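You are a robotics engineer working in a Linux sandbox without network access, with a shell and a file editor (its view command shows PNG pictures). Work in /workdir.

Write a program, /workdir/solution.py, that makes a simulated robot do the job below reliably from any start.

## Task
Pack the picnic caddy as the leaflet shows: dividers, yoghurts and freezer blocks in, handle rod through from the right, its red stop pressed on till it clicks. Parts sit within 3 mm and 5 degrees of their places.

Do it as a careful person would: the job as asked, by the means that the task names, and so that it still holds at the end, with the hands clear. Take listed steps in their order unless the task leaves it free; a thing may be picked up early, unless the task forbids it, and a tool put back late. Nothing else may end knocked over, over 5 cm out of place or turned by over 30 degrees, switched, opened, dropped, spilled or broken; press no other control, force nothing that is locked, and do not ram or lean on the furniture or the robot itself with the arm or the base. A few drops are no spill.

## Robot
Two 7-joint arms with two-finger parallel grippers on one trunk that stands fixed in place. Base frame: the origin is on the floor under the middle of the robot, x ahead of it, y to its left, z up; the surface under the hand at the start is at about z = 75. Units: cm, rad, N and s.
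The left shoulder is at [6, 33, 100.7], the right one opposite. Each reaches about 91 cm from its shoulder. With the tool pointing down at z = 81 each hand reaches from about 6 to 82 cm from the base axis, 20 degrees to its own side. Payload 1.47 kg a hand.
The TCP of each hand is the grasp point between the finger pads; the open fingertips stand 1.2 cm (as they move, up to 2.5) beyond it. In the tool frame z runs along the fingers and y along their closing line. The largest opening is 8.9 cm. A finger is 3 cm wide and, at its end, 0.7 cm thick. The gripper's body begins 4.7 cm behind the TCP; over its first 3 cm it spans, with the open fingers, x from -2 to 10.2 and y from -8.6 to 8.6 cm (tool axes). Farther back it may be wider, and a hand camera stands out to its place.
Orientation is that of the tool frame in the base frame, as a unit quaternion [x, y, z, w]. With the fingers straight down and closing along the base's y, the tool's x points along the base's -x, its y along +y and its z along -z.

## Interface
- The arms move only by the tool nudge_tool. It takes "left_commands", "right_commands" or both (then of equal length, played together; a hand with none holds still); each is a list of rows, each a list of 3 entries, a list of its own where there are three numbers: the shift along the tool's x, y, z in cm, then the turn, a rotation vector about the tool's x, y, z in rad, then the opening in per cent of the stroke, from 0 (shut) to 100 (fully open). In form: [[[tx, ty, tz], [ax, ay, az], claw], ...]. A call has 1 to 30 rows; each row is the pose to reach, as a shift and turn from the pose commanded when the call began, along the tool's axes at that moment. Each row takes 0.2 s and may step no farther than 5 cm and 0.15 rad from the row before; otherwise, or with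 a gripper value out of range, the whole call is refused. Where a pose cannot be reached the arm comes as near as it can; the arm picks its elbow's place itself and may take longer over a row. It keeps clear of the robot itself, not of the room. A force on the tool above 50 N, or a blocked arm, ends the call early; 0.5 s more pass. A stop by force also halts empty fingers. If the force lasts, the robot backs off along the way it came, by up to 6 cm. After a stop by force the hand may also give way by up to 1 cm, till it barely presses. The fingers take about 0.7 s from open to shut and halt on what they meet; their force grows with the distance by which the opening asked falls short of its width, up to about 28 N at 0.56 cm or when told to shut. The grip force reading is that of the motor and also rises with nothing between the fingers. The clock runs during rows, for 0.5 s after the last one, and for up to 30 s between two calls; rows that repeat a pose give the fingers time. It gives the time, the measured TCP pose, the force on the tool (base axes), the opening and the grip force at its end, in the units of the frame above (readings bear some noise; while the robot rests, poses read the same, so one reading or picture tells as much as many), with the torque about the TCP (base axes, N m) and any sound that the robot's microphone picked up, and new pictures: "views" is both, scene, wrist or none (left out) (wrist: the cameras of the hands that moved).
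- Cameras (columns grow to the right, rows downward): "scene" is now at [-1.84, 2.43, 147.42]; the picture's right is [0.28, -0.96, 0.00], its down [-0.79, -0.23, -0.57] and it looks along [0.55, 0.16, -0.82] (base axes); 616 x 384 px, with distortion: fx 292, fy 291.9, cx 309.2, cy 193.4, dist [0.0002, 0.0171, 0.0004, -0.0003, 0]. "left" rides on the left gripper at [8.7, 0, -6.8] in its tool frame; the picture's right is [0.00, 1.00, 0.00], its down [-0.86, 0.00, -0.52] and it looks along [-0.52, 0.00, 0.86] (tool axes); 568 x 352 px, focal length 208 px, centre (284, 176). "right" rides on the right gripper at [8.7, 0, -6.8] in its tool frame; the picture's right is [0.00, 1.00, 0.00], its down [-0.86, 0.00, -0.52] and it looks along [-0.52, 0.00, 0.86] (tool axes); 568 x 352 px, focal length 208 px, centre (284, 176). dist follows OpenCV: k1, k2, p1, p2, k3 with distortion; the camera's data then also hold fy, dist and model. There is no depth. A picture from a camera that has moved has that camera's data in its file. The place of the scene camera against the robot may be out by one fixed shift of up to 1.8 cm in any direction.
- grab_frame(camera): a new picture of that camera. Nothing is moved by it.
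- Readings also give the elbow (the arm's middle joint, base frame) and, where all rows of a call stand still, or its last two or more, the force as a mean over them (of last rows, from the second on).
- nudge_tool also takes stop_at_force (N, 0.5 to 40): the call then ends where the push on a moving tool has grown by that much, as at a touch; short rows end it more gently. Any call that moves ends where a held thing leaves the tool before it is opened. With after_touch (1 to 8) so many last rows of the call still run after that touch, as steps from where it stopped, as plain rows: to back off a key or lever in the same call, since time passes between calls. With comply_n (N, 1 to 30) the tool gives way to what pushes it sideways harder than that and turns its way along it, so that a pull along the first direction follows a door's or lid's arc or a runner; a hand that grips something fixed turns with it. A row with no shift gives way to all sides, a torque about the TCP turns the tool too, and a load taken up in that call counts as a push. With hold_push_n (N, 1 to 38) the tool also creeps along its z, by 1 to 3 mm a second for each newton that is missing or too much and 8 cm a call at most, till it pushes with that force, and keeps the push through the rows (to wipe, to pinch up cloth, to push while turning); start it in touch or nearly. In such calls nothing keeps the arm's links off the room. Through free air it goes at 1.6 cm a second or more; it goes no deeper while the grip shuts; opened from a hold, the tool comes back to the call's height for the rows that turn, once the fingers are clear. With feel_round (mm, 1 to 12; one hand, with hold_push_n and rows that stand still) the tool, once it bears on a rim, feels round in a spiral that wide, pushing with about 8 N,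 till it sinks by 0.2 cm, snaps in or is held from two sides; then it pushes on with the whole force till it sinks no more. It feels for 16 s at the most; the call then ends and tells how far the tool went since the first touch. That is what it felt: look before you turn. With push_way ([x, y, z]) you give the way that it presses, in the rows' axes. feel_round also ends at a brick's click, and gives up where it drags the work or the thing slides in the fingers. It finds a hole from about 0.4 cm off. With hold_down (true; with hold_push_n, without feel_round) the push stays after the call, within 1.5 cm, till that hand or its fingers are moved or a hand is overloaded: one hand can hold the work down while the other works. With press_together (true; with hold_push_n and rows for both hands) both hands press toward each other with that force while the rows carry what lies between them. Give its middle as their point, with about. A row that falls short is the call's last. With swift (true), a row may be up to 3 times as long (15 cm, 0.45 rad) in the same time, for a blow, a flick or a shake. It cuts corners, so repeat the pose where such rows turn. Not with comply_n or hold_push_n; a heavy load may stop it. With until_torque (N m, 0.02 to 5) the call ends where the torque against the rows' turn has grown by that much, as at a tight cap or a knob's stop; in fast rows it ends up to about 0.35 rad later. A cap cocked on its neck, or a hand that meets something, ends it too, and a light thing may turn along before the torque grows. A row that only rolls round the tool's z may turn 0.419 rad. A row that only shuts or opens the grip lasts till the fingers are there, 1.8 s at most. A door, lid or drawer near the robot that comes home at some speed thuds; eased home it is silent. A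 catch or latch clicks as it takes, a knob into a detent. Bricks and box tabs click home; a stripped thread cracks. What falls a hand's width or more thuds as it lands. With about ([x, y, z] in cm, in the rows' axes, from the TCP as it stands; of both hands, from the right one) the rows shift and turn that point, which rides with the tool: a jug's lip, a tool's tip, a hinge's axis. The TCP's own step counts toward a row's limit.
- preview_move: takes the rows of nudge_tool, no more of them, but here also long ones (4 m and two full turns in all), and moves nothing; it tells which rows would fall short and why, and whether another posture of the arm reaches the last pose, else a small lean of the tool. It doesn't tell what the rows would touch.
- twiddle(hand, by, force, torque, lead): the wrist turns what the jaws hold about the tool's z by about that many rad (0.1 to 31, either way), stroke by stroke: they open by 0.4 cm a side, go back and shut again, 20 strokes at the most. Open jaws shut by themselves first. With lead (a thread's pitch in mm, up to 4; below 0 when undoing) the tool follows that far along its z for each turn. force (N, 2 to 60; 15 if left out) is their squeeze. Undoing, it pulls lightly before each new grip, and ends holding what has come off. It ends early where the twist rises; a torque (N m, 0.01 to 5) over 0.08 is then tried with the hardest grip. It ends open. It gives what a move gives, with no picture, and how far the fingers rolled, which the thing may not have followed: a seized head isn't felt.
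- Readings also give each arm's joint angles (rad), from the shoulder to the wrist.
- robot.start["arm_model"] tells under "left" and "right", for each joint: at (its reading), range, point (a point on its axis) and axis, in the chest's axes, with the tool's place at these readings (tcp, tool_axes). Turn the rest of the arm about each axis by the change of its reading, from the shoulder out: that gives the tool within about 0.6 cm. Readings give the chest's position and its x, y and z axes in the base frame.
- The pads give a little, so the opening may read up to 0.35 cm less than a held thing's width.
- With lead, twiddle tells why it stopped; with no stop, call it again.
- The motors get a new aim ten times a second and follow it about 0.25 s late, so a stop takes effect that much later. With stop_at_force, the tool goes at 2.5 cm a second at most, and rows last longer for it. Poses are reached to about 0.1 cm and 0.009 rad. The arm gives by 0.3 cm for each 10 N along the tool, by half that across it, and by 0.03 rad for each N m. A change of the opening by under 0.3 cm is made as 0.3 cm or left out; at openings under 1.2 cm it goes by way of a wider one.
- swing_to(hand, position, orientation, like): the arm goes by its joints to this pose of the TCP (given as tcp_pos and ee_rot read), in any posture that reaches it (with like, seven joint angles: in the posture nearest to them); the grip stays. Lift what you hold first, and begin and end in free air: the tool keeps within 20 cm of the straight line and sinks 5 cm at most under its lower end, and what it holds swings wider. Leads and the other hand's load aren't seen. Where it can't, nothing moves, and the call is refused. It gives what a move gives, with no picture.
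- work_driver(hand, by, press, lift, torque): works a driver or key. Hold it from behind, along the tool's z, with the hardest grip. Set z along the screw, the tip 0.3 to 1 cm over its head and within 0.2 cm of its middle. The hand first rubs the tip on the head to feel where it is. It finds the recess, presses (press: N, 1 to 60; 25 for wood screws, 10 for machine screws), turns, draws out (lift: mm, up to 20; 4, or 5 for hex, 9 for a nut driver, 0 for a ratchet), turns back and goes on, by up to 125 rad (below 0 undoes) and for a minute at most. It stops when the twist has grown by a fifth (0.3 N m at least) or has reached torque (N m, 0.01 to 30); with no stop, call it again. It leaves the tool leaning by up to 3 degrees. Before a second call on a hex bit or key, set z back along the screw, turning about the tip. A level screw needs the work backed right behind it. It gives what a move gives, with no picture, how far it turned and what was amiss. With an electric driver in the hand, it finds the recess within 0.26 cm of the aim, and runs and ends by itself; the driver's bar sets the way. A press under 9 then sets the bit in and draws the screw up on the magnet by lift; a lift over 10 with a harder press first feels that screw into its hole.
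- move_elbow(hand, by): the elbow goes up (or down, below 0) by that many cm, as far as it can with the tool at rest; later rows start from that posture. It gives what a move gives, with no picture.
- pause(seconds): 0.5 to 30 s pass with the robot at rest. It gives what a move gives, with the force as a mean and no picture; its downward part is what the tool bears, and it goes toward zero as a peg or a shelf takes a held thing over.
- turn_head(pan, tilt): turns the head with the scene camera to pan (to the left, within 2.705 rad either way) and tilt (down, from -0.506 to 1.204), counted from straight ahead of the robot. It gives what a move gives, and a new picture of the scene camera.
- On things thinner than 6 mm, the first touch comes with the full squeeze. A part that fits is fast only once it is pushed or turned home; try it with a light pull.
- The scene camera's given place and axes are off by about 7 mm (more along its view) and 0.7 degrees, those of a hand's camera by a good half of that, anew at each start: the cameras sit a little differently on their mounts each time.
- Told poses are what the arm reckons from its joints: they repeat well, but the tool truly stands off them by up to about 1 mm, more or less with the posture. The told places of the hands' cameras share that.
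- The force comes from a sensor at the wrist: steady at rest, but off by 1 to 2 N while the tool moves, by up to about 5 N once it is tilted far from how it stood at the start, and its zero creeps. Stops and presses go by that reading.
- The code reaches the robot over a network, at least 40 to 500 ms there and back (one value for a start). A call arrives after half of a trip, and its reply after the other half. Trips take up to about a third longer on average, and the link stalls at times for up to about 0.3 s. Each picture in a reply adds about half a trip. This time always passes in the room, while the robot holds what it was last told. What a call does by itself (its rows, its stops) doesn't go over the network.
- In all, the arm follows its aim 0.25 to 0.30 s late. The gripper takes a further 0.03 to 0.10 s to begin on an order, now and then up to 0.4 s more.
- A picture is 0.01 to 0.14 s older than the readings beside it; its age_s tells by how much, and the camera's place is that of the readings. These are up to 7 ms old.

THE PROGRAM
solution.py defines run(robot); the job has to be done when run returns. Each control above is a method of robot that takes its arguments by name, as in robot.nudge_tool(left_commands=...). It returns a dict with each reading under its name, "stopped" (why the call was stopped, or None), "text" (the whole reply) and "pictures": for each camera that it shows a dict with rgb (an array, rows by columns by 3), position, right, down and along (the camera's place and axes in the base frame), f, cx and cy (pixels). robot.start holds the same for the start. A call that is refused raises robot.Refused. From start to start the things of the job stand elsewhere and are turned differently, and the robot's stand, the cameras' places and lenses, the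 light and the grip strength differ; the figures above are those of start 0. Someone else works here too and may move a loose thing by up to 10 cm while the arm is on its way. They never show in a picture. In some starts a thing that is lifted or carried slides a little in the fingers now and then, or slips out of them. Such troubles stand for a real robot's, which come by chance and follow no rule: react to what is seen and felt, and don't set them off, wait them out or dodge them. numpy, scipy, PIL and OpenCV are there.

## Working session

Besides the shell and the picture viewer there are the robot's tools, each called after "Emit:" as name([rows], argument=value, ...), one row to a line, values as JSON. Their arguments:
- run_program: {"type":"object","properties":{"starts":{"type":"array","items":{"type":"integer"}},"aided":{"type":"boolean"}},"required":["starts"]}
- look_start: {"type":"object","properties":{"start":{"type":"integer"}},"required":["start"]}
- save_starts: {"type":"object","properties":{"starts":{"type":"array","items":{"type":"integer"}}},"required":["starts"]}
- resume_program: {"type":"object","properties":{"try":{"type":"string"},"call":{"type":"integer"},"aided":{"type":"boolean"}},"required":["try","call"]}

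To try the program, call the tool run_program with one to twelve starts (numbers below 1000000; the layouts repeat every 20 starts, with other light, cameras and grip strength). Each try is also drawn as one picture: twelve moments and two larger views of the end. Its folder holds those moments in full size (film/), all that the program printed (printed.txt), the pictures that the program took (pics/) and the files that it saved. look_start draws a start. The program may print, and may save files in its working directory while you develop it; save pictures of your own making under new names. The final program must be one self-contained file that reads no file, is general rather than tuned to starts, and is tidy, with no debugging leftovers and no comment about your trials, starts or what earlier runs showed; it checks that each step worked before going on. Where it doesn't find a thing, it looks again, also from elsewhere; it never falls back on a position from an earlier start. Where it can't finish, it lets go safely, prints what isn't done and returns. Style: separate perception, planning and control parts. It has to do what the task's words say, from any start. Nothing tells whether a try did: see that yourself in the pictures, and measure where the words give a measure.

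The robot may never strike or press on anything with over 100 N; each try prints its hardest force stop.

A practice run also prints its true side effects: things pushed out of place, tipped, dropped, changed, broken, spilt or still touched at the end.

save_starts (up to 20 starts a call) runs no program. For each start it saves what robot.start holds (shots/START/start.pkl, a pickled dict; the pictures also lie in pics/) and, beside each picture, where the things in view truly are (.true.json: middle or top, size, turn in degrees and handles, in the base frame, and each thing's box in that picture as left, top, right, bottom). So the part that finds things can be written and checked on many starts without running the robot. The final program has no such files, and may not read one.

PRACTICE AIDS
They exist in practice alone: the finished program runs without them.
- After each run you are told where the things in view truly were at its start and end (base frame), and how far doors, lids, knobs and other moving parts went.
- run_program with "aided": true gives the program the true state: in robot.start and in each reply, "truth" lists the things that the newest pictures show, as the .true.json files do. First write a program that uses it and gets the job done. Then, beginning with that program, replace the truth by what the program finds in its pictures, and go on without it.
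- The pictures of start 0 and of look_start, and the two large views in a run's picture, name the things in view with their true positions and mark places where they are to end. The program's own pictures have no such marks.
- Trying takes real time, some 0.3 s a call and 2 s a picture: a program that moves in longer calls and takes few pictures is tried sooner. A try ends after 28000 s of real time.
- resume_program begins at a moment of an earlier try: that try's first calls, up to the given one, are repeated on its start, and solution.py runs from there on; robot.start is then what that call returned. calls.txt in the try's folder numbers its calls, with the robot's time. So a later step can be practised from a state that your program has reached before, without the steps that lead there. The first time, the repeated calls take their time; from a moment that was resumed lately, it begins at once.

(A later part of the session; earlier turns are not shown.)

```bash
cd /workdir && cat src/e_plan.py src/e_ways.py
```

```text
# ======================================================================================
# Planning: reach, clearance and paths
# ======================================================================================

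SHOULDERS = {'left': np.array([6, 33, 100.7]), 'right': np.array([6, -33, 100.7])}
SIDES = {'left': 1, 'right': -1}
OTHER = {'left': 'right', 'right': 'left'}
UPPER_ARM, FOREARM, FOREARM_BEND, WRIST_OFFSET, WRIST_LENGTH = 29.8, 35.1, 0.222, 7.6, 24.7
TABLE_HALF_LENGTH = 62
TOOL_DOWN = pose(matrix=np.diag([-1.0, 1, -1]))


def pointing(position, yaw, pitch=0.0):
    """A tool pose that points down; its camera looks toward yaw, raised by pitch."""
    return shift(*position) @ turn(Z, yaw) @ turn(Y, -pitch) @ TOOL_DOWN


def lean_and_yaw(tool):
    lean = unit(np.cross(-Z, tool[:3, 2])) * np.radians(angle_between(-Z, tool[:3, 2]))
    return lean, yaw_of(rotation(-lean) @ (tool @ TOOL_DOWN)[:3, :3])


def posture(hand, tool):
    """The wrist, the elbow and the last joint's angle, with the elbow on top."""
    along, shoulder = tool[:3, 2], SHOULDERS[hand]
    wrist = flange = tool[:3, 3] - WRIST_LENGTH * along - shoulder
    for _ in range(4):
        stretch, normal = np.linalg.norm(wrist), unit(np.cross(Z, wrist))
        cosine = (stretch ** 2 + FOREARM ** 2 - UPPER_ARM ** 2) / (2 * stretch * FOREARM)
        from_elbow = rotation(normal * np.arccos(np.clip(cosine, -1, 1))) @ unit(wrist)
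        hinge = np.cross(rotation(normal * FOREARM_BEND) @ from_elbow, along)
        hinge = unit(np.sign(hinge @ normal) * hinge + 0.3 * (normal - (normal @ along) * along))
        wrist = flange - WRIST_OFFSET * np.cross(along, hinge)
    roll = SIDES[hand] * np.degrees(np.arctan2(hinge @ tool[:3, 0], -hinge @ tool[:3, 1]))
    return shoulder + wrist, shoulder + wrist - FOREARM * from_elbow, float(roll)


def strain(hand, tool):
    """0 where the arm holds this pose with ease, 1 at the limit of what it should be asked."""
    wrist, _, roll = posture(hand, tool)
    stretch, overhang = np.linalg.norm(wrist - SHOULDERS[hand]), np.linalg.norm((wrist - SHOULDERS[hand])[:2])
    return max(0.0, (stretch - 58) / 5.3, (26 - stretch) / 10, (14 - overhang) / 10, (abs(roll) - 125) / 35)


def bearing(hand, spot):
    return float(np.degrees(np.arctan2(*(np.asarray(spot) - SHOULDERS[hand])[1::-1])))


def within_reach(hand, tool):
    """The pose, drawn in toward the shoulder as far as the arm needs."""
    inward = unit((SHOULDERS[hand] - tool[:3, 3]) * [1, 1, 0])
    options = [moved(tool, way * inward) for way in range(0, 40, 2)]
    return next((option for option in options if strain(hand, option) < 0.75), tool)


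def parking_spot(table, hand, aside):
    """A spot over a hand's own side; where the table ends, it goes back toward the robot instead."""
    x, y, _ = table.trays[HANDS.index(hand)].pose[:3, 3]
    spot = np.array([np.clip(x, 40, 48), SIDES[hand] * max(abs(y) + 8, 35 + aside), TABLE_TOP + 29])
    beyond = max(0.0, abs(apply(inverse(table.frame), spot)[0]) - TABLE_HALF_LENGTH)
    return spot - [min(beyond, 10), SIDES[hand] * beyond, 0]


def limbs(hand, tool, opening, elbow=None):
    """Balls, as rows of x, y, z and radius, that enclose a gripper and its forearm."""
    wrist, planned_elbow, _ = posture(hand, tool)
    elbow = planned_elbow if elbow is None else elbow
    balls = [(8.5, 0, -7.7, 2.9), (4.5, 0, -10, 2), (-1, 0, -10, 5), (0, 0, -17, 5), (0, 0, -WRIST_LENGTH, 5.5)]
    for side in (-1, 1):
        balls += [(0, side * (opening / 2 + 0.3), 0.5, 2.2), (0, side * (2.6 + 0.33 * opening), -5.5, 3.2)]
    balls = np.array(balls)
    balls[:, :3] = apply(tool, balls[:, :3])
    return np.vstack([balls, np.c_[np.linspace(wrist, elbow, 6), np.full(6, 6.0)]])


def gap_between(balls, others):
    distances = np.linalg.norm(balls[:, None, :3] - others[:, :3], axis=2)
    return float((distances - balls[:, 3:] - others[:, 3]).min())


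def extent(hand, tools, opening, bodies):
    """Points in the tool frame of a gripper and of whatever it holds."""
    held = [apply(inverse(tools[hand]) @ body.at(tools), body.shape.skeleton)
            for body in bodies if holder(body) == hand]
    return np.vstack([gripper_shape(round(opening, 1)).skeleton, *held])


def separation(a, b, relative, limit):
    """The gap between two shapes, counted up to a limit; relative is the first one's pose in the other's frame."""
    least = limit
    for shape, other, transform in ((a, b, relative), (b, a, inverse(relative))):
        points = apply(transform, shape.skeleton)
        points = points[((points > other.low - limit) & (points < other.high + limit)).all(1)]
        if len(points):
            least = min(least, float(other.depth(points).min()))
    return least


def clearance(shape, frame, obstacles, limit=1.5):
    """The gap between a shape at a pose and some resting bodies, counted up to a limit."""
    return min(separation(shape, body.shape, inverse(body.at()) @ frame, limit) for body in obstacles)


def upward(tool):
    """The most nearly upward direction in which the pads can slide off what lies between them."""
    return unit(Z - tool[2, 1] * tool[:3, 1])


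def room_for(tool, opening, obstacles):
    """The gripper's least gap from the obstacles and the table, on its way down to a pose."""
    shape = gripper_shape(round(opening, 1))
    above_table = apply(tool, shape.skeleton)[:, 2].min() - TABLE_TOP
    return min(above_table, *(clearance(shape, moved(tool, rise * upward(tool)), obstacles) for rise in (0, 1.5, 3.5, 6)))


class Skyline:
    """The height that a hand and its load have to keep over each spot of the table."""

    CELL, CORNER, SIZE = 0.5, np.array([-20.0, -110.0]), (280, 440)
    SIDEWAYS, ABOVE = 2.0, 1.8
    LEAST = TABLE_TOP + 10.3  # a yoghurt may have been put anywhere

    def __init__(self, table):
        solids = [apply(body.at(), corners) for body in table.obstacles() for corners in body.shape.corners]
        heights = np.zeros(self.SIZE, 'f4')
        for corners in sorted(solids, key=lambda corners: corners[:, 2].max()):
            outline = cv2.convexHull(self.cells(corners)[:, ::-1].astype(np.int32))
            cv2.fillConvexPoly(heights, outline, float(corners[:, 2].max()))
        width = 2 * round(self.SIDEWAYS / self.CELL) + 1
        disc = cv2.getStructuringElement(cv2.MORPH_ELLIPSE, (width, width))
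        self.heights = np.maximum(cv2.dilate(heights, disc), self.LEAST) + self.ABOVE

    def cells(self, points):
        cells = np.round((np.asarray(points)[..., :2] - self.CORNER) / self.CELL).astype(int)
        return np.clip(cells, 0, np.array(self.SIZE) - 1)

    def lack(self, points):
        """By how much the points would have to rise to be clear."""
        return float((self.heights[tuple(self.cells(points).T)] - points[:, 2]).max())


def line(start, goal, step, turning=None):
    """Poses from one to another; turning is roughly the change of yaw, if it isn't the least."""
    (lean0, yaw0), (lean1, yaw1) = lean_and_yaw(start), lean_and_yaw(goal)
    sweep = wrap(yaw1 - yaw0) if turning is None else turning + wrap(yaw1 - yaw0 - turning)
    way = goal[:3, 3] - start[:3, 3]
    count = max(np.linalg.norm(way) / step, (np.radians(abs(sweep)) + np.linalg.norm(lean1 - lean0)) / 0.135)
    return [pose(start[:3, 3] + t * way, rotation(lean0 + t * (lean1 - lean0))) @ turn(Z, yaw0 + t * sweep) @ TOOL_DOWN
            for t in np.linspace(0, 1, max(1, int(np.ceil(count))) + 1)[1:]]


def flight(start, goal, turning, points, skyline, bulge, step=4.0):
    """Poses from start to goal: straight up, across above the skyline, and straight down.

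    The way across is bent by the bulge.
    """
    across = [start] + line(start, goal, 2.0, turning)
    across = [moved(frame, bulge * np.sin(phase)) for frame, phase in zip(across, np.linspace(0, np.pi, len(across)))]
    heights = np.array([frame[2, 3] + max(0.0, skyline.lack(apply(frame, points))) for frame in across])
    for _ in heights:
        heights[1:-1] = np.maximum(heights[1:-1], np.maximum(heights[2:], heights[:-2]) - 2.0)
    heights = np.minimum(np.maximum.accumulate(heights), np.maximum.accumulate(heights[::-1])[::-1])
    across = [moved(frame, (height - frame[2, 3]) * Z) for frame, height in zip(across, heights)]
    corners = [across[0], across[0], *across[1:], across[-1], goal]
    poses = [start]
    for corner in corners:
        poses += line(poses[-1], corner, step)
    return thinned(poses, step)


def thinned(poses, step):
    """Drop poses that the rows can skip; a repeated pose stays, as a rest at a corner."""
    result = [poses[0]]
    for here, after in zip(poses[1:], poses[2:]):
        distance, angle = gap(result[-1], after)
        if distance > step + 0.2 or angle > 7.8 or min(gap(here, after)[0], gap(here, result[-1])[0]) < 1e-6:
            result.append(here)
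    return result[1:] + [poses[-1]]


def outlooks(eye, target):
    """Tool poses, each with a cost, whose camera sits near the eye and has the target below the fingers."""
    ahead = np.array([-np.sin(0.42), 0, np.cos(0.42)])
    for swing, stretch, rise in product((0, 12, -12, 30, -30), (1, 1.25, 0.8), (0, 5)):
        sight = apply(turn(Z, swing), target - eye) * stretch - rise * Z
        for twist in (0, 20, -20, 40, -40, 60, -60):
            tool = pointing((0, 0, 0), np.degrees(np.arctan2(sight[1], sight[0])) + twist,
                            angle_between(-Z, sight) - np.degrees(0.42))
            aim = tool[:3, :3] @ ahead
            tool = turn(unit(np.cross(aim, sight)), max(0.0, angle_between(aim, sight) - 15)) @ tool
            cost = abs(twist) / 100 + abs(swing) / 60 + abs(stretch - 1) + rise / 25
            yield cost, moved(tool, target - sight - apply(tool, CAMERA_PLACE))


# ======================================================================================
# Planning: grips
# ======================================================================================

Way = namedtuple('Way', 'hand part grip opening')
TOO_HARD = 10.0
LEAST_OPENING = 1.25
SLANTS = (-12, 12, -24, 24)


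def spins(kind):
    """The turns about its upright that leave a part the same."""
    return range(0, 360, 180 if 'divider' in kind else 90 if kind == 'freezer block' else 10)


def all_round(kind, options):
    return [(cost, turn(Z, yaw) @ grip) for cost, grip in options for yaw in spins(kind)]


def top_grips(kind, pitches):
    """Tool poses in the frame of a divider, yoghurt or block that take it by its top, as it goes in.

    Each has a cost, which is higher where it is shallow, off the middle or slanted.
    """
    if 'divider' in kind:
        heights = (0, -0.7), (0.6, 0.5)
        offsets = [(0, 0), (1, -2.2), (1, 2.2)] if 'short' in kind else [(0, -2.84), (0, 2.84)]
    elif kind == 'freezer block':
        heights, offsets = ((0, 1.0), (0.6, 2.0), (0.9, 2.7)), [(0, 0)]
    else:
        heights, offsets = ((0, 1.8), (0.4, 2.6), (0.9, 3.5)), [(0, 0), (0.2, -0.6), (0.2, 0.6)]
    back = shift(z=1 - fingertip(WIDTHS[kind]))
    grips = [(shallow + aside + abs(pitch) / 30, pointing((offset, 0, height + 1), 0, pitch) @ back)
             for pitch, (shallow, height), (aside, offset) in product(pitches, heights, offsets)]
    if kind == 'freezer block' and 0 in pitches:
        grips.append((3.0, pointing((0, 0, CAP_FOOT + 0.2 + fingertip(CAP_WIDTH)), 0)))
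    return grips


def side_grips(kind):
    """Grips, with their costs, on a fallen divider, yoghurt or block that leave its top free for the other hand."""
    if 'divider' in kind:
        stations = ((0, 3.9), (0.4, 2.0)) if 'short' in kind else ((0, 2.84), (0.4, 8.5))
        depths = (0, 1.2), (0.3, 0.6), (0.6, 0.15)
        frames = [(shallow + aside + abs(tilt) / 25,
                   shift(side * x) @ turn(X, 90 + tilt) @ shift(z=-depth - DIVIDER_HEIGHT / 2 * np.sin(np.radians(abs(tilt)))))
                  for (aside, x), side, tilt, (shallow, depth) in product(stations, (-1, 1), range(-36, 37, 12), depths)]
    else:
        frames = [(shallow + abs(z + 0.8) / 3 + abs(pitch - 90) / 100, shift(z=z) @ turn(Y, pitch) @ shift(z=-depth))
                  for z, pitch, (shallow, depth) in product((-0.8, -2.2, 1.0), (90, 115, 140), ((0, 1.5), (0.5, 0.7)))]
    frames = [(cost + 1, frame @ TOOL_DOWN @ turn(Z, roll)) for cost, frame in frames for roll in (0, 180)]
    return [(cost, frame @ shift(z=-fingertip(width(kind, frame)))) for cost, frame in frames]


def any_grips(kind):
    return dict.fromkeys(HANDS, all_round(kind, top_grips(kind, (0, -24, 24)) + side_grips(kind)))


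def rod_grip(hand, along, depth=1.2):
    return turn(Y, -90) @ pointing((along, 0, fingertip(WIDTHS['rod']) - depth), 180 * (hand == 'right'))


def rod_grips(hand, stations):
    """Grips on the rod at stations along it, the first of them the best."""
    return [(0.3 * index + cost, rod_grip(hand, along, depth))
            for index, along in enumerate(stations) for cost, depth in ((0, 1.2), (0.8, 0.55))]


def stop_grips():
    """Grips that leave the stop's open end free: slanted for one that stands, square for one that lies."""
    square = pointing((fingertip(WIDTHS['stop']) - 0.85, 0, 0.9), 0, -90)
    return all_round('stop', [(0, pointing((0.74, 0, 2.4), 0, -45)), (1, square)])


def width(kind, grip):
    """How wide a part is between the pads; a divider may be taken across its edges, and a block by its cap."""
    if 'divider' in kind and abs(grip[2, 1]) > 0.5:
        return np.abs(grip[1:3, 1]) @ (DIVIDER_THICKNESS, DIVIDER_HEIGHT)
    by_the_cap = kind == 'freezer block' and apply(grip, fingertip(CAP_WIDTH) * Z)[2] > CAP_FOOT
    return CAP_WIDTH if by_the_cap else WIDTHS[kind]


def release_opening(kind, grip):
    return max(LEAST_OPENING, width(kind, grip) + 0.45)


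def overreach(way, tools, out):
    """How far the fingers of a grip lie beyond the part's near side, seen from a direction."""
    pads = apply(way.grip, np.vstack(gripper_corners(way.opening)[:2]))
    points = way.part.shape.skeleton
    points = points[np.abs(apply(inverse(way.grip), points)[:, 0]) < 4]
    out = out @ way.part.at(tools)[:3, :3]
    return float((points @ out).max() - (pads @ out).min())


def effort(hand, tool, rise):
    """The cost of reaching a pose and the one that far above it; the other arm's side costs extra."""
    most = max(strain(hand, tool), strain(hand, moved(tool, rise * Z)))
    return most + TOO_HARD * (most > 1) + max(0.0, -SIDES[hand] * tool[1, 3] - 10) / 40


def tightness(room):
    return 2 * max(0.0, 0.6 - room) + 4 * (room < 0) + 2 * TOO_HARD * (room < -0.3)


def approach(table, part, grip):
    """The cost of the room round a grip, and the opening to come down with."""
    options = []
    for cost, margin in ((0, 1.7), (0.3, 1.0), (0.6, 0.6)):
        opening = max(LEAST_OPENING, width(part.kind, grip) + margin)
        options.append((cost + tightness(room_for(part.at() @ grip, opening, table.obstacles(part))), opening))
        if options[-1][0] < cost + 0.3:
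            break
    return min(options)


def delivery_effort(table, hand, end):
    """The cost of reaching a pose at the caddy; it is best seen with the camera over the caddy's middle."""
    outward = (end - table.caddy.pose)[:3, 3] * [1, 1, 0]
    by_a_gable = abs(outward @ table.caddy.pose[:3, 0]) > 7
    return effort(hand, end, 17 if by_a_gable else 12) + 0.1 * (1 + unit(outward) @ end[:3, 0])


def plan_pick(table, parts, targets, pitches=(0,)):
    """The cost of the best way to take one of the parts to one of the target poses, and that way."""
    kind, options = parts[0].kind, []
    for hand in HANDS:
        for cost, grip in all_round(kind, top_grips(kind, pitches)):
            picks = sorted((effort(hand, part.at() @ grip, 10), index) for index, part in enumerate(parts))
            options += [(cost + delivery_effort(table, hand, target @ grip), picks, hand, grip, target) for target in targets]
    least, best = np.inf, None
    for cost, picks, hand, grip, target in sorted(options, key=lambda option: option[0] + option[1][0][0]):
        if cost + picks[0][0] >= least:
            break
        cost += tightness(room_for(target @ grip, release_opening(kind, grip), table.obstacles(*parts)))
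        for pick, index in picks:
            if cost + pick < least:
                more, opening = approach(table, parts[index], grip)
                if cost + pick + more < least:
                    least, best = cost + pick + more, Way(hand, parts[index], grip, opening)
    if least > 1.6 and pitches == (0,):
        return min((least, best), plan_pick(table, parts, targets, SLANTS), key=lambda option: option[0])
    return least, best


def cheapest(options, surcharge):
    """The least total of some (cost, option) pairs, and that option; the costly surcharge is worked out only as needed."""
    least, best = np.inf, None
    for cost, option in sorted(options, key=lambda pair: pair[0])[:150]:
        if cost >= least:
            break
        total = cost + surcharge(option)
        if total < least:
            least, best = total, option
    return least, best


def plan_lift(table, parts, choices):
    """The cost of the best way to take up one of the parts however it lies, and that way.

    choices maps each hand to the grips that it may use.
    """
    options = []
    for part, hand in product(parts, choices):
        for cost, grip in choices[hand]:
            tool = part.at() @ grip
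            if tool[2, 2] < -0.6:
                slant = abs(tool[2, 0]) * (part.kind != 'stop') + 3 * abs(tool[2, 1])
                options.append((cost + slant + effort(hand, tool, 12), (hand, part, grip)))
    cost, best = cheapest(options, lambda option: approach(table, *option[1:])[0])
    return cost, best and Way(*best, approach(table, *best[1:])[1])


def plan_fetch(table, parts, place):
    """The cost of the best way to take up one of the parts for a place in the caddy, and that way.

    Parts that have strayed into the caddy go first, and fallen ones last, when there is more room round them.
    """
    def rank(part):
        return part.carrier is None, part.at()[2, 2] < 0.97, floor_under(part.at(), table.trays)

    kind, plans = parts[0].kind, []
    for level in sorted(set(map(rank, parts))):
        group = [part for part in parts if rank(part) == level]
        if level[1]:
            plans.append(plan_lift(table, group, any_grips(kind)))
        else:
            targets = [table.caddy.pose @ place @ turn(Z, yaw) for yaw in ((0, 180) if 'divider' in kind else (0,))]
            plans.append(plan_pick(table, group, targets))
        if plans[-1][0] < 5:
            return plans[-1]
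    return min(plans, key=lambda plan: plan[0])


def plan_delivery(table, hand, part, place, grip):
    """The cost of putting a part in its place with a grip, and that place, turned to suit the hand.

    A yoghurt or block is turned only if need be.
    """
    opening, obstacles = release_opening(part.kind, grip), table.obstacles(part)
    places = [(0.7 * (yaw > 0 and 'divider' not in part.kind), place @ turn(Z, yaw)) for yaw in spins(part.kind)]
    return cheapest([(cost + delivery_effort(table, hand, table.caddy.pose @ place @ grip), place) for cost, place in places],
                    lambda place: tightness(room_for(table.caddy.pose @ place @ grip, opening, obstacles)))


def meeting_point(table):
    """Where the hands pass things to each other: over the caddy, or nearer the robot's middle."""
    y = table.caddy.pose[1, 3]
    return apply(table.caddy.pose, (2 + y - np.clip(y, -15, 15), -4, 20))


def plan_handover(table, part, place):
    """For a part that is held by its side: the cost, the pose to hold it out in, and the other hand's grip on its top.

    The hands lean apart equally, each to its own side.
    """
    giver, taker, held = part.carrier, OTHER[part.carrier], inverse(part.pose)
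    giving, taking = round(width(part.kind, held) + 1.9, 1), round(WIDTHS[part.kind] + 1.9, 1)

    def meeting(grip):
        up, side = unit(-grip[:3, 2] - held[:3, 2]), SIDES[giver] * unit(grip[:3, 2] - held[:3, 2])
        frames = {swing: shift(*meeting_point(table)) @ turn(Z, swing) @ pose(matrix=np.array([np.cross(side, up), side, up]))
                  for swing in (0, -25, 25, -50, 50)}
        return min(((abs(swing) / 100 + effort(giver, frame @ held, 4) + effort(taker, frame @ grip, 4), frame)
                    for swing, frame in frames.items()), key=lambda option: option[0])

    def surcharge(grip):
        room = min(separation(gripper_shape(taking), gripper_shape(giving), part.pose @ grip @ shift(z=-back), 1.5)
                   for back in (0, 2, 4))
        cost, frame = meeting(grip)
        arms = gap_between(limbs(giver, frame @ held, giving), limbs(taker, frame @ grip @ shift(z=-6.5), taking))
        return cost + tightness(room - 0.4) + tightness(arms - 1)

    options = [(cost + plan_delivery(table, taker, part, place, grip)[0], grip)
               for cost, grip in top_grips(part.kind, (0, *SLANTS))]
    cost, grip = cheapest(all_round(part.kind, options), surcharge)
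    return cost, meeting(grip)[1], grip


def plan_setting_aside(table, part):
    """The cost and the pose of the best free spot for a held part, as it stood or lay, that both hands reach.

    A spot on the right tray, or far from the table's edge, is better.
    """
    hand, held, span = part.carrier, inverse(part.pose), table.half_gap - 4
    spots = [(0.3 - y / 8, table.frame @ shift(x, y)) for y in (-8, -5, -2, 2) for x in np.linspace(-span, span, 7)]
    spots += [(0, table.trays[1].pose @ shift(x, y, TRAY_FLOOR)) for x in (-11.4, -7.6, -3.8) for y in (-4.6, 0, 4.6)]
    attitude = at_rest(part.shape, turn(Z, -yaw_of(part.origin)) @ pose(matrix=part.origin))
    options = []
    for (cost, spot), yaw in product(spots, range(0, 360, 90)):
        frame = spot @ turn(Z, yaw) @ attitude
        onward = pointing(frame[:3, 3] + 4 * Z, bearing(OTHER[hand], frame[:3, 3]) + 180)
        cost += 0.5 * (yaw > 0) + effort(hand, frame @ held, 10) + effort(OTHER[hand], onward, 10) * stands(part.origin)
        options.append((cost, frame))
    obstacles = table.obstacles()
    others = obstacles[2:] if stands(part.origin) else obstacles
    return cheapest(options, lambda frame: tightness(clearance(part.shape, frame, others, 3.0) - 2.0)
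                    + tightness(room_for(frame @ held, release_opening(part.kind, held), obstacles) + 0.5))


def probing(kind):
    """Slight changes of a divider's aim, the least first: along it, and across it at either end."""
    offsets = sorted(product((0, -0.07, 0.07), repeat=3), key=lambda o: 1.2 * abs(o[0]) + max(map(abs, o[1:])) + abs(o[1] - o[2]) / 2)
    return [flat(along, (a + b) / 2, 0, np.degrees((b - a) / (2 * SHAPES[kind].high[0]))) for along, a, b in offsets]


def square_place(table):
    """Where the caddy is best worked on: label to the robot, clear of the trays, and near where it is."""
    here = (inverse(table.frame) @ table.caddy.pose)[:2, 3]
    slack = max(0.0, table.half_gap - CADDY_HALF_LENGTH - 2.5)
    way = np.array([np.clip(here[0], -slack, slack), here[1] - 3.5 * (here[1] > 7)]) - here
    return table.frame @ shift(*(here + way * min(1, 4.3 / max(np.linalg.norm(way), 1e-6))))


def stands_square(table):
    here = inverse(table.frame) @ table.caddy.pose
    return abs(yaw_of(here)) < 6 and here[1, 3] < 11.5 and abs(here[0, 3]) < table.half_gap - CADDY_HALF_LENGTH


def plan_turn(table, goal, lift):
    """The best way to carry the caddy by a wall to a pose, and its poses on the way."""
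    caddy, obstacles = table.caddy, table.obstacles(table.caddy, *table.trays)
    here, there = (inverse(table.frame) @ frame for frame in (caddy.pose, goal))
    least = wrap(yaw_of(there) - yaw_of(here))
    options = []
    for sweep in (least, least - np.sign(least) * 360):
        pivot = np.array([0, min(there[1, 3], 6.0)]) if abs(sweep) > 25 else there[:2, 3]
        stations = np.vstack([np.linspace([*here[:2, 3], 0], [*pivot, 0], 5),
                              np.linspace([*pivot, 0], [*pivot, sweep], 2 + int(abs(sweep) / 5)),
                              np.linspace([*pivot, sweep], [*there[:2, 3], sweep], 5)])
        poses = [table.frame @ flat(x, y, lift, yaw_of(here) + yaw) for x, y, yaw in stations]
        cost = abs(sweep) / 360 + tightness(min(clearance(caddy.shape, frame, obstacles) for frame in poses[::2]))
        for hand in HANDS:
            for wall in (FRONT, BACK):
                for yaw in (0, 180):
                    grip = pointing((0, wall * (CADDY_HALF_WIDTH - WIDTHS['caddy'] / 2), WALL_TOP - 0.3), yaw)
                    options.append((cost + max(effort(hand, frame @ grip, 12) for frame in poses[::2]),
                                    Way(hand, caddy, grip, 3.0), poses))
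    return min(options, key=lambda option: option[0])
```

```bash
cd /workdir && cat src/b_kit.py src/d_table.py
```

```text
# ======================================================================================
# The kit and the gripper
# ======================================================================================
# The caddy's frame lies on the table under its middle: x to the right and y to the back,
# for someone who faces its label. Every part's frame lies in the part's middle.

CADDY_HALF_LENGTH, CADDY_HALF_WIDTH = 12.14, 6.24
GABLE_INSIDE, WALL_INSIDE, LINER = 11.49, 5.75, 0.3
WALL_TOP, FLOOR_TOP = 5.48, 0.7
GROOVE_WIDTH, GROOVES = 0.6, (-5.68, 0.0, 5.68)
HOLE_HEIGHT, HOLE_RADIUS, CADDY_HEIGHT = 14.04, 0.74, 15.8
DIVIDER_HEIGHT, DIVIDER_THICKNESS = 4.8, 0.5
ROD_TIP, ROD_SHOULDER, ROD_NECK, ROD_END = -13.5, -12.4, 12.1, 13.5
CAP_FOOT, CAP_WIDTH = 3.97, 1.76
TABLE_TOP, TRAY_FLOOR, TRAY_RIM, ROD_CRADLE = 75.0, 0.4, 1.2, 0.48


def caddy_shape():
    half, wide, slot = CADDY_HALF_LENGTH, CADDY_HALF_WIDTH, GROOVE_WIDTH / 2
    ear = [(1.72, 11.0)] + [(1.72 * c, CADDY_HEIGHT - 1.72 * (1 - s)) for c, s, _ in ring(1, 0, 24)[:7]]
    roof = [(wide, 0), (wide, 5.83), (1.7, 12.28)]
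    corners = [box((-half, half), (-wide, wide), (0, FLOOR_TOP))]
    holes = []
    stops = [-GABLE_INSIDE - slot, *GROOVES, GABLE_INSIDE + slot]
    for s in (-1, 1):
        faces = (s * GABLE_INSIDE, s * half)
        for outline in (roof, ear):
            corners.append([(x, t * y, z) for x in faces for y, z in outline for t in (-1, 1)])
        holes += [(HOLE_RADIUS, shift(x, 0, HOLE_HEIGHT) @ turn(Y, 90)) for x in faces]
        corners.append(box((-half, half), (s * WALL_INSIDE, s * wide), (0, WALL_TOP)))
        for a, b in zip(stops, stops[1:]):
            corners.append(box((a + slot, b - slot), (s * (WALL_INSIDE - LINER), s * WALL_INSIDE),
                               (0, WALL_TOP)))
        for t in (-1, 1):
            corners.append(box((s * (GABLE_INSIDE - LINER), s * GABLE_INSIDE),
                               (t * slot, t * WALL_INSIDE), (0, WALL_TOP)))
    return Shape(corners, 0.5, holes)


def divider_shape(length, slots, side):
    """A plate along x, with slots from its middle to its upper (side 1) or lower edge."""
    faces, edge, slot = np.array([-0.5, 0.5]) * DIVIDER_THICKNESS, side * DIVIDER_HEIGHT / 2, 0.29
    stops = [-length / 2 - slot, *slots, length / 2 + slot]
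    teeth = [box((a + slot, b - slot), faces, (0, edge)) for a, b in zip(stops, stops[1:])]
    return Shape([box((-length / 2, length / 2), faces, (0, -edge))] + teeth, 0.3)


def tray_shape():
    outline = [(15 - 1.2 * (1 - c), 10.5 - 1.2 * (1 - s)) for c, s, _ in ring(1, 0, 12)[:4]]
    floor = [(i * x, j * y, z) for x, y in outline for i in (-1, 1) for j in (-1, 1) for z in (0, TRAY_FLOOR)]
    rims = [box((-14, 14), (s * 10.1, s * 10.5), (0, TRAY_RIM)) for s in (-1, 1)]
    rims += [box((s * 14.6, s * 15), (-9.5, 9.5), (0, TRAY_RIM)) for s in (-1, 1)]
    return Shape([floor] + rims, 1.0)


def clips_shape():
    """What holds the dividers and the rod on the left tray."""
    clips = [(x, 3.2, 0.65) for x in (-11.1, -3.7, 3.7, 11.1)] + [(x, -1.8, 0.65) for x in (-11.1, -3.7)]
    clips += [(x, y, half) for x in (-8.4, 8.4) for y, half in ((8.0, 0.65), (-7.2, 1.15))]
    return Shape([box((x - 0.7, x + 0.7), (y - half, y + half), (0, 2.0)) for x, y, half in clips], 0.7)


def yoghurt_shape(*radii):
    return turned_shape(list(zip(radii, (-4.9, -3.65, -1.65, -0.3, 1.5, 3.4, 4.9))), (0, 6), 0.4)


SHAPES = {
    'caddy': caddy_shape(),
    'tray': tray_shape(),
    'clips': clips_shape(),
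    'backdrop': Shape([box((-80, 80), (22.0, 26), (0, 18)), box((-80, 80), (25.5, 45), (0, 28))], 20),
    'short divider': divider_shape(11.4, (0.0,), 1),
    'long divider': divider_shape(22.8, GROOVES, -1),
    'freezer block': Shape([blunt_box((-2.17, 2.17), (-2.17, 2.17), (-4.85, CAP_FOOT), 0.24),
                            np.vstack([ring(CAP_WIDTH / 2, z, 12) for z in (3.9, 4.85)])], 0.45),
    'grape yoghurt': yoghurt_shape(1.69, 1.83, 2.21, 2.16, 2.28, 2.3, 2.35),
    'orange yoghurt': yoghurt_shape(1.7, 1.85, 2.24, 2.18, 2.33, 2.39, 2.36),
    'rod': turned_shape([(0.3, ROD_TIP), (0.41, ROD_TIP + 0.12), (0.41, ROD_SHOULDER), (0.55, ROD_SHOULDER),
                         (0.675, ROD_SHOULDER + 0.13), (0.675, ROD_NECK), (1.125, ROD_NECK),
                         (1.125, ROD_END - 0.35), (0.8, ROD_END)], (0, 1, 4, 6, 7, 8), 0.3),
    'stop': turned_shape([(1.15, -0.9), (1.15, 0.62), (0.87, 0.9)], (0, 1, 2), 0.2),
}

WIDTHS = {'caddy': 0.8, 'short divider': 0.5, 'long divider': 0.5, 'freezer block': 4.34,
          'grape yoghurt': 4.48, 'orange yoghurt': 4.65, 'rod': 1.35, 'stop': 2.3}
COUNTS = {'orange yoghurt': 3, 'grape yoghurt': 3, 'freezer block': 2, 'long divider': 1, 'short divider': 3,
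          'rod': 1, 'stop': 1}


def cell(kind, column, row):
    return shift(5.68 * (column - 2.5), 2.84 * row, FLOOR_TOP - SHAPES[kind].low[2])


def rod_place(tip):
    """The rod's pose in line with the holes, with its tip at this x."""
    return shift(tip - ROD_TIP, 0, HOLE_HEIGHT) @ turn(Y, 90)


def stop_place(short):
    """The stop's pose in line with the threaded rod, this far short of home."""
    return shift(ROD_SHOULDER + 0.04 - 0.9 - short, 0, HOLE_HEIGHT - 0.065) @ turn(Y, -90)


BACK, FRONT = 1, -1
DIVIDERS = ([('short divider', flat(x, 0, FLOOR_TOP + DIVIDER_HEIGHT / 2, 90)) for x in GROOVES]
            + [('long divider', shift(z=FLOOR_TOP + DIVIDER_HEIGHT / 2))])
ITEMS = [(kind, cell(kind, column, row)) for kind, row, columns in (
    ('freezer block', BACK, (2,)), ('freezer block', FRONT, (3,)),
    ('grape yoghurt', BACK, (1, 3, 4)), ('orange yoghurt', FRONT, (1, 2, 4))) for column in columns]
ROD_HOME, STOP_HOME = rod_place(CADDY_HALF_LENGTH - ROD_NECK + ROD_TIP), stop_place(0)
PLACES = DIVIDERS + ITEMS + [('rod', ROD_HOME), ('stop', STOP_HOME)]

FULL_OPENING = 8.89
PAD_HALF_WIDTH, PAD_THICKNESS, PAD_LENGTH = 1.5, 0.65, 3.8
PAD_MIDDLE = 1.6 * Z
CAMERA_PLACE = np.array([8.7, 0, -6.8])


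def fingertip(opening):
    """How far the fingertips stand beyond the TCP; they swing on links."""
    return float(np.sqrt(5.5 ** 2 - (opening / 2 - 0.9) ** 2) - 2.95)


def gripper_corners(opening):
    """The gripper in its tool frame: the two pads first, the camera last."""
    half, tip = opening / 2, fingertip(opening)
    knuckle, knuckle_z = np.interp(opening, (0, 2.5, 5.2, 8.9), (5.1, 5.9, 6.9, 8.3)), -3.7 - 0.35 * opening
    pads, links = [], []
    for s in (-1, 1):
        pads.append(box((-PAD_HALF_WIDTH, PAD_HALF_WIDTH), (s * half, s * (half + PAD_THICKNESS)),
                        (tip - PAD_LENGTH, tip)))
        links.append(box((-0.85, 0.85), (s * (half + 0.3), s * (half + 1.3)), (tip - 4.5, tip - 1.0)))
        outline = [(half + 0.3, tip - 3.8), (half + 1.7, tip - 3.8), (knuckle, knuckle_z),
                   (4.5, -8.5), (1.5, -8.5), (0.9 + 0.3 * half, -4.7)]
        links.append([(x, s * y, z) for y, z in outline for x in (-1.3, 1.3)])
    body = np.vstack([box((-2.3, 2.9), (-5, 5), (-4.7,)), box((-3.6, 3.6), (-5, 5), (-11, -16))])
    return pads + links + [body, box((-5.5, -2), (-2, 2), (-7.5, -12)), box((6.5, 10.2), (-2, 2), (-6.2, -9.5))]


WRIST = box((-4.5, 4.5), (-4.5, 4.5), (-16, -28))


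@lru_cache(None)
def gripper_shape(opening):
    """The gripper with the wrist behind it."""
    return Shape(gripper_corners(opening) + [WRIST], 0.5)


def arm_solids(tool, opening, elbow, with_camera):
    """A gripper and the forearm that leads to it, in the tool frame."""
    forearm = np.vstack([joint + box(*[(-6, 6)] * 3) for joint in (-25 * Z, apply(inverse(tool), elbow))])
    return Solids(gripper_corners(opening)[:None if with_camera else -1] + [WRIST, forearm])


# ======================================================================================
# Perception: the state of the table
# ======================================================================================

REACHABLE = ((22, -70), (72, 70))
HELD = spreads(0.15, 0.1, 0.15, 0.6, 1.5, 0.6)
SEATED = spreads(0.04, 0.04, 0.02, 0.2, 0.2, 0.3)


def label_score(views, frame, bodies):
    """How much the front wall of a caddy at this pose looks like the label; 0.2 where it isn't seen."""
    points = apply(frame, box(np.linspace(-3.5, 3.5, 8), (-CADDY_HALF_WIDTH - 0.1,), np.linspace(2.3, 3.8, 4)))
    total, weight = 0.2 * 0.05, 0.05
    for view in views:
        pixels, inside = view.project(points)
        toward = view.camera[:3, 3] - points
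        area = np.maximum(0, unit(toward) @ -frame[:3, 1] - 0.15) * 30 ** 2 / (toward ** 2).sum(1)
        area *= inside & ~hidden(view, points, bodies)
        total += np.mean(area * sample(view.likeness('label'), pixels[None])[0])
        weight += np.mean(area)
    return total / weight


def misfit(kind, frame, place):
    """How far a pose is off a part's place, in units of the 3 mm and 5 degrees that are allowed."""
    offset = inverse(place) @ frame
    angle = angle_between(offset[:3, 2], Z)
    if 'divider' in kind or kind == 'freezer block':
        angle = np.hypot(angle, wrap(yaw_of(offset), 180 if 'divider' in kind else 90))
    return float(max(np.linalg.norm(offset[:3, 3]) / 0.3, angle / 5))


def slide(body, before):
    """How far either end of a body lies from where it was with another pose."""
    ends = [body.shape.low * Z, body.shape.high * Z]
    return float(np.abs(apply(before, ends) - apply(body.pose, ends)).max())


def in_grooves(kind, frame):
    """The place of a divider that stands so near to it that it has to be in those grooves; else None."""
    return next((place for other, place in DIVIDERS
                 if other == kind and misfit(kind, frame, place) < 3 and abs(frame[2, 3] - place[2, 3]) < 0.3), None)


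def play(body):
    """How far a body may be from where it is thought to be."""
    if body.carrier in HANDS:
        return HELD
    return SEATED if body.carrier and in_grooves(body.kind, body.pose) is not None else RESTING


class Table:
    """What the pictures have shown of the two trays, the caddy and the parts."""

    def __init__(self):
        self.mounts = {hand: Mount(spreads(0.4, 0.4, 0.5, 0.6, 0.6, 0.6)) for hand in HANDS}
        self.mounts['scene'] = Mount(spreads(1.2, 1.2, 1.2, 0.8, 0.8, 0.8))
        self.trays, self.caddy, self.parts = [], None, []
        self.known, self.clues = False, []

    @property
    def bodies(self):
        return [*self.trays, *filter(None, [self.caddy]), *self.parts]

    @property
    def frame(self):
        """On the table midway between the trays, with x toward the right one and y to the back."""
        left, right = (tray.pose[:3, 3] for tray in self.trays)
        return flat(*(left + right)[:2] / 2, TABLE_TOP, np.degrees(np.arctan2(*(right - left)[1::-1])))

    @property
    def half_gap(self):
        return gap(*(tray.pose for tray in self.trays))[0] / 2 - SHAPES['tray'].high[0]

    def area(self, beyond, front, back):
        """Corners of the area that reaches so far beyond the trays' inner edges, and around their middles."""
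        half = self.half_gap + beyond
        corners = apply(self.frame, box((-half, half), (-front, back), (0,)))[:, :2]
        return corners.min(0), corners.max(0)

    def obstacles(self, *apart_from):
        """The resting bodies, and the room kept for the leaflet and whatever else stands at the back."""
        fixtures = [Body('backdrop', self.frame), Body('clips', self.trays[0].pose)]
        return [body for body in self.bodies if body not in apart_from and not holder(body)] + fixtures

    def of_kind(self, kind):
        return [part for part in self.parts if part.kind == kind]

    def missing(self):
        return [kind for kind, count in COUNTS.items() if len(self.of_kind(kind)) < count]

    def held_by(self, hand):
        return next((body for body in self.bodies if body.carrier == hand), None)

    def seated(self, kind, place, limit):
        """The part of a kind that sits at a place in the caddy, within a limit of misfit."""
        return next((part for part in self.of_kind(kind)
                     if part.carrier is self.caddy and misfit(kind, part.pose, place) < limit), None)

    def spare(self, kind):
        """The parts of a kind that are neither held nor in one of their places."""
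        placed = [self.seated(kind, place, 1 if 'divider' in kind else 4) for other, place in PLACES if other == kind]
        return [part for part in self.of_kind(kind) if part not in placed and not holder(part)]

    def rest(self, part, frame):
        """Note that a body rests at a pose in the base frame; in the caddy it moves with that."""
        if part is self.caddy:
            part.pose, part.carrier = flat(*frame[:2, 3], TABLE_TOP, yaw_of(frame)), None
            return
        local = inverse(self.caddy.pose) @ frame
        reach = CADDY_HALF_LENGTH + ROD_END * (local[2, 3] > 12)
        inside = (np.abs(local[:2, 3]) < [reach, CADDY_HALF_WIDTH]).all()
        place = in_grooves(part.kind, local)
        part.pose, part.carrier = (local if place is None else place, self.caddy) if inside else (frame, None)

    def forget(self, part, tools):
        self.parts.remove(part)
        self.clues.append(part.at(tools)[:3, 3])

    def sketch(self, views):
        """Roughly place the trays, and the caddy between them."""
        frames = [frame for _, frame in candidates(Evidence('tray', views, []), REACHABLE, 6)]
        frames = frames[:1] + [frame for frame in frames if gap(frame, frames[0])[0] > 40][:1]
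        if len(frames) < 2:
            raise Trouble('the two trays were not found')
        self.trays = [Body('tray', pose(frame[:3, 3], frame @ turn(Z, 180 * (frame[1, 0] > 0))))
                      for frame in sorted(frames, key=lambda frame: -frame[1, 3])]
        self.caddy = Body('caddy', self.spot_caddy(views))

    def spot_caddy(self, views):
        others = [part for part in self.parts if part.carrier is not self.caddy]
        found = candidates(Evidence('caddy', views, others), self.area(0, 8, 17), 1)
        if not found:
            raise Trouble('the caddy was not found')
        return found[0][1]

    def calibrate(self, views, scene):
        """From views all round: find everything, and with it how each camera sits on its mount."""
        mounts = [self.mounts[hand] for hand in HANDS]
        self.parts = []
        self.sketch(views + [scene])
        fit(views, {body: RESTING for body in self.bodies}, [], mounts, (12, 8, 6, 4, 3, 2))
        for _ in range(2):
            self.add_missing(views)
            fit(views, {body: RESTING if stands(body.pose) else PROPPED for body in [self.caddy, *self.parts]},
                self.trays, mounts, (4, 3, 2, 1.5))
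        if self.caddy.support < LEAST_SUPPORT:
            raise Trouble('the caddy was not seen clearly')
        fit([scene], {body: SEATED for body in self.bodies}, [], [scene.mount], (12, 8, 5, 3, 2))
        self.read_label(views + [scene])
        self.known = True

    def read_label(self, views):
        """Tell the empty caddy's front from its back."""
        self.caddy.pose = max((self.caddy.pose, self.caddy.pose @ turn(Z, 180)),
                              key=lambda frame: label_score(views, frame, self.bodies))

    def add_missing(self, views, fallen=False):
        """Find parts that are missing: those that rest in the usual way, or else those that have fallen."""
        area = self.area(37, 13, 19 if fallen else 17)
        corners = apply(self.caddy.pose, self.caddy.shape.skeleton)[:, :2]
        floors = [(area, TABLE_TOP)] + [((corners.min(0), corners.max(0)), TABLE_TOP + level) for level in (5.1, 10.1)]
        for kind in self.missing():
            count = COUNTS[kind] - len(self.of_kind(kind))
            for part in (find_fallen(kind, views, floors, self.bodies, count) if fallen
                         else find(kind, views, area, self.bodies, count)):
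                self.parts.append(part)
                self.rest(part, self.squared(part))

    def squared(self, part):
        """A part's pose with a set spin: for a standing yoghurt or block nearest to the trays', for the rod x down."""
        if part.kind == 'rod':
            return spun(part.pose, -Z)
        if part.kind not in dict(ITEMS) or not stands(part.pose):
            return part.pose
        off = yaw_of(part.pose) - yaw_of(self.trays[1].pose)
        return part.pose @ turn(Z, wrap(off, 90) - off if part.kind == 'freezer block' else -off)

    def confirm(self, views, *bodies):
        """Follow bodies that are about where they were thought to be; gives those that aren't."""
        free = {body: play(body) for body in bodies}
        if self.caddy in bodies:
            free = {**{part: SEATED for part in self.parts if part.carrier is self.caddy}, **free}
        before = {body: body.pose for body in free}
        fit(views, free, self.bodies, reaches=(4, 3, 2, 1.5))
        for body in bodies:
            boxed_in = body.carrier is self.caddy and body.kind != 'rod'
            if body.shown and body.support < AMPLE_SUPPORT and not boxed_in:
                others = [other for other in self.bodies if other is not body]
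                try_around(views, body, before[body], others, play(body), 0.1)
        astray = [body for body in bodies if body.support < LEAST_SUPPORT]
        for body in bodies:
            body.doubts = body.doubts + 1 if body in astray else 0
        for body in free:
            if body in astray or free[body] is SEATED:
                body.pose = before[body]
        return astray

    def track(self, views, *bodies):
        for body in self.confirm(views, *bodies):
            raise Trouble(f'the {body.kind} is not where it was')

    def review(self, views):
        """Check all that the views show: follow the caddy wherever it went, forget parts that are gone."""
        if self.confirm(views, self.caddy) and self.caddy.shown:
            frame = self.spot_caddy(views)
            self.caddy.pose = min((frame, frame @ turn(Z, 180)), key=lambda option: gap(option, self.caddy.pose)[1])
            self.confirm(views, self.caddy)
        resting = [part for part in self.parts if not holder(part) and (part.doubts or play(part) is RESTING)]
        for part in self.confirm(views, *resting):
            if part.shown:
                self.forget(part, None)
```

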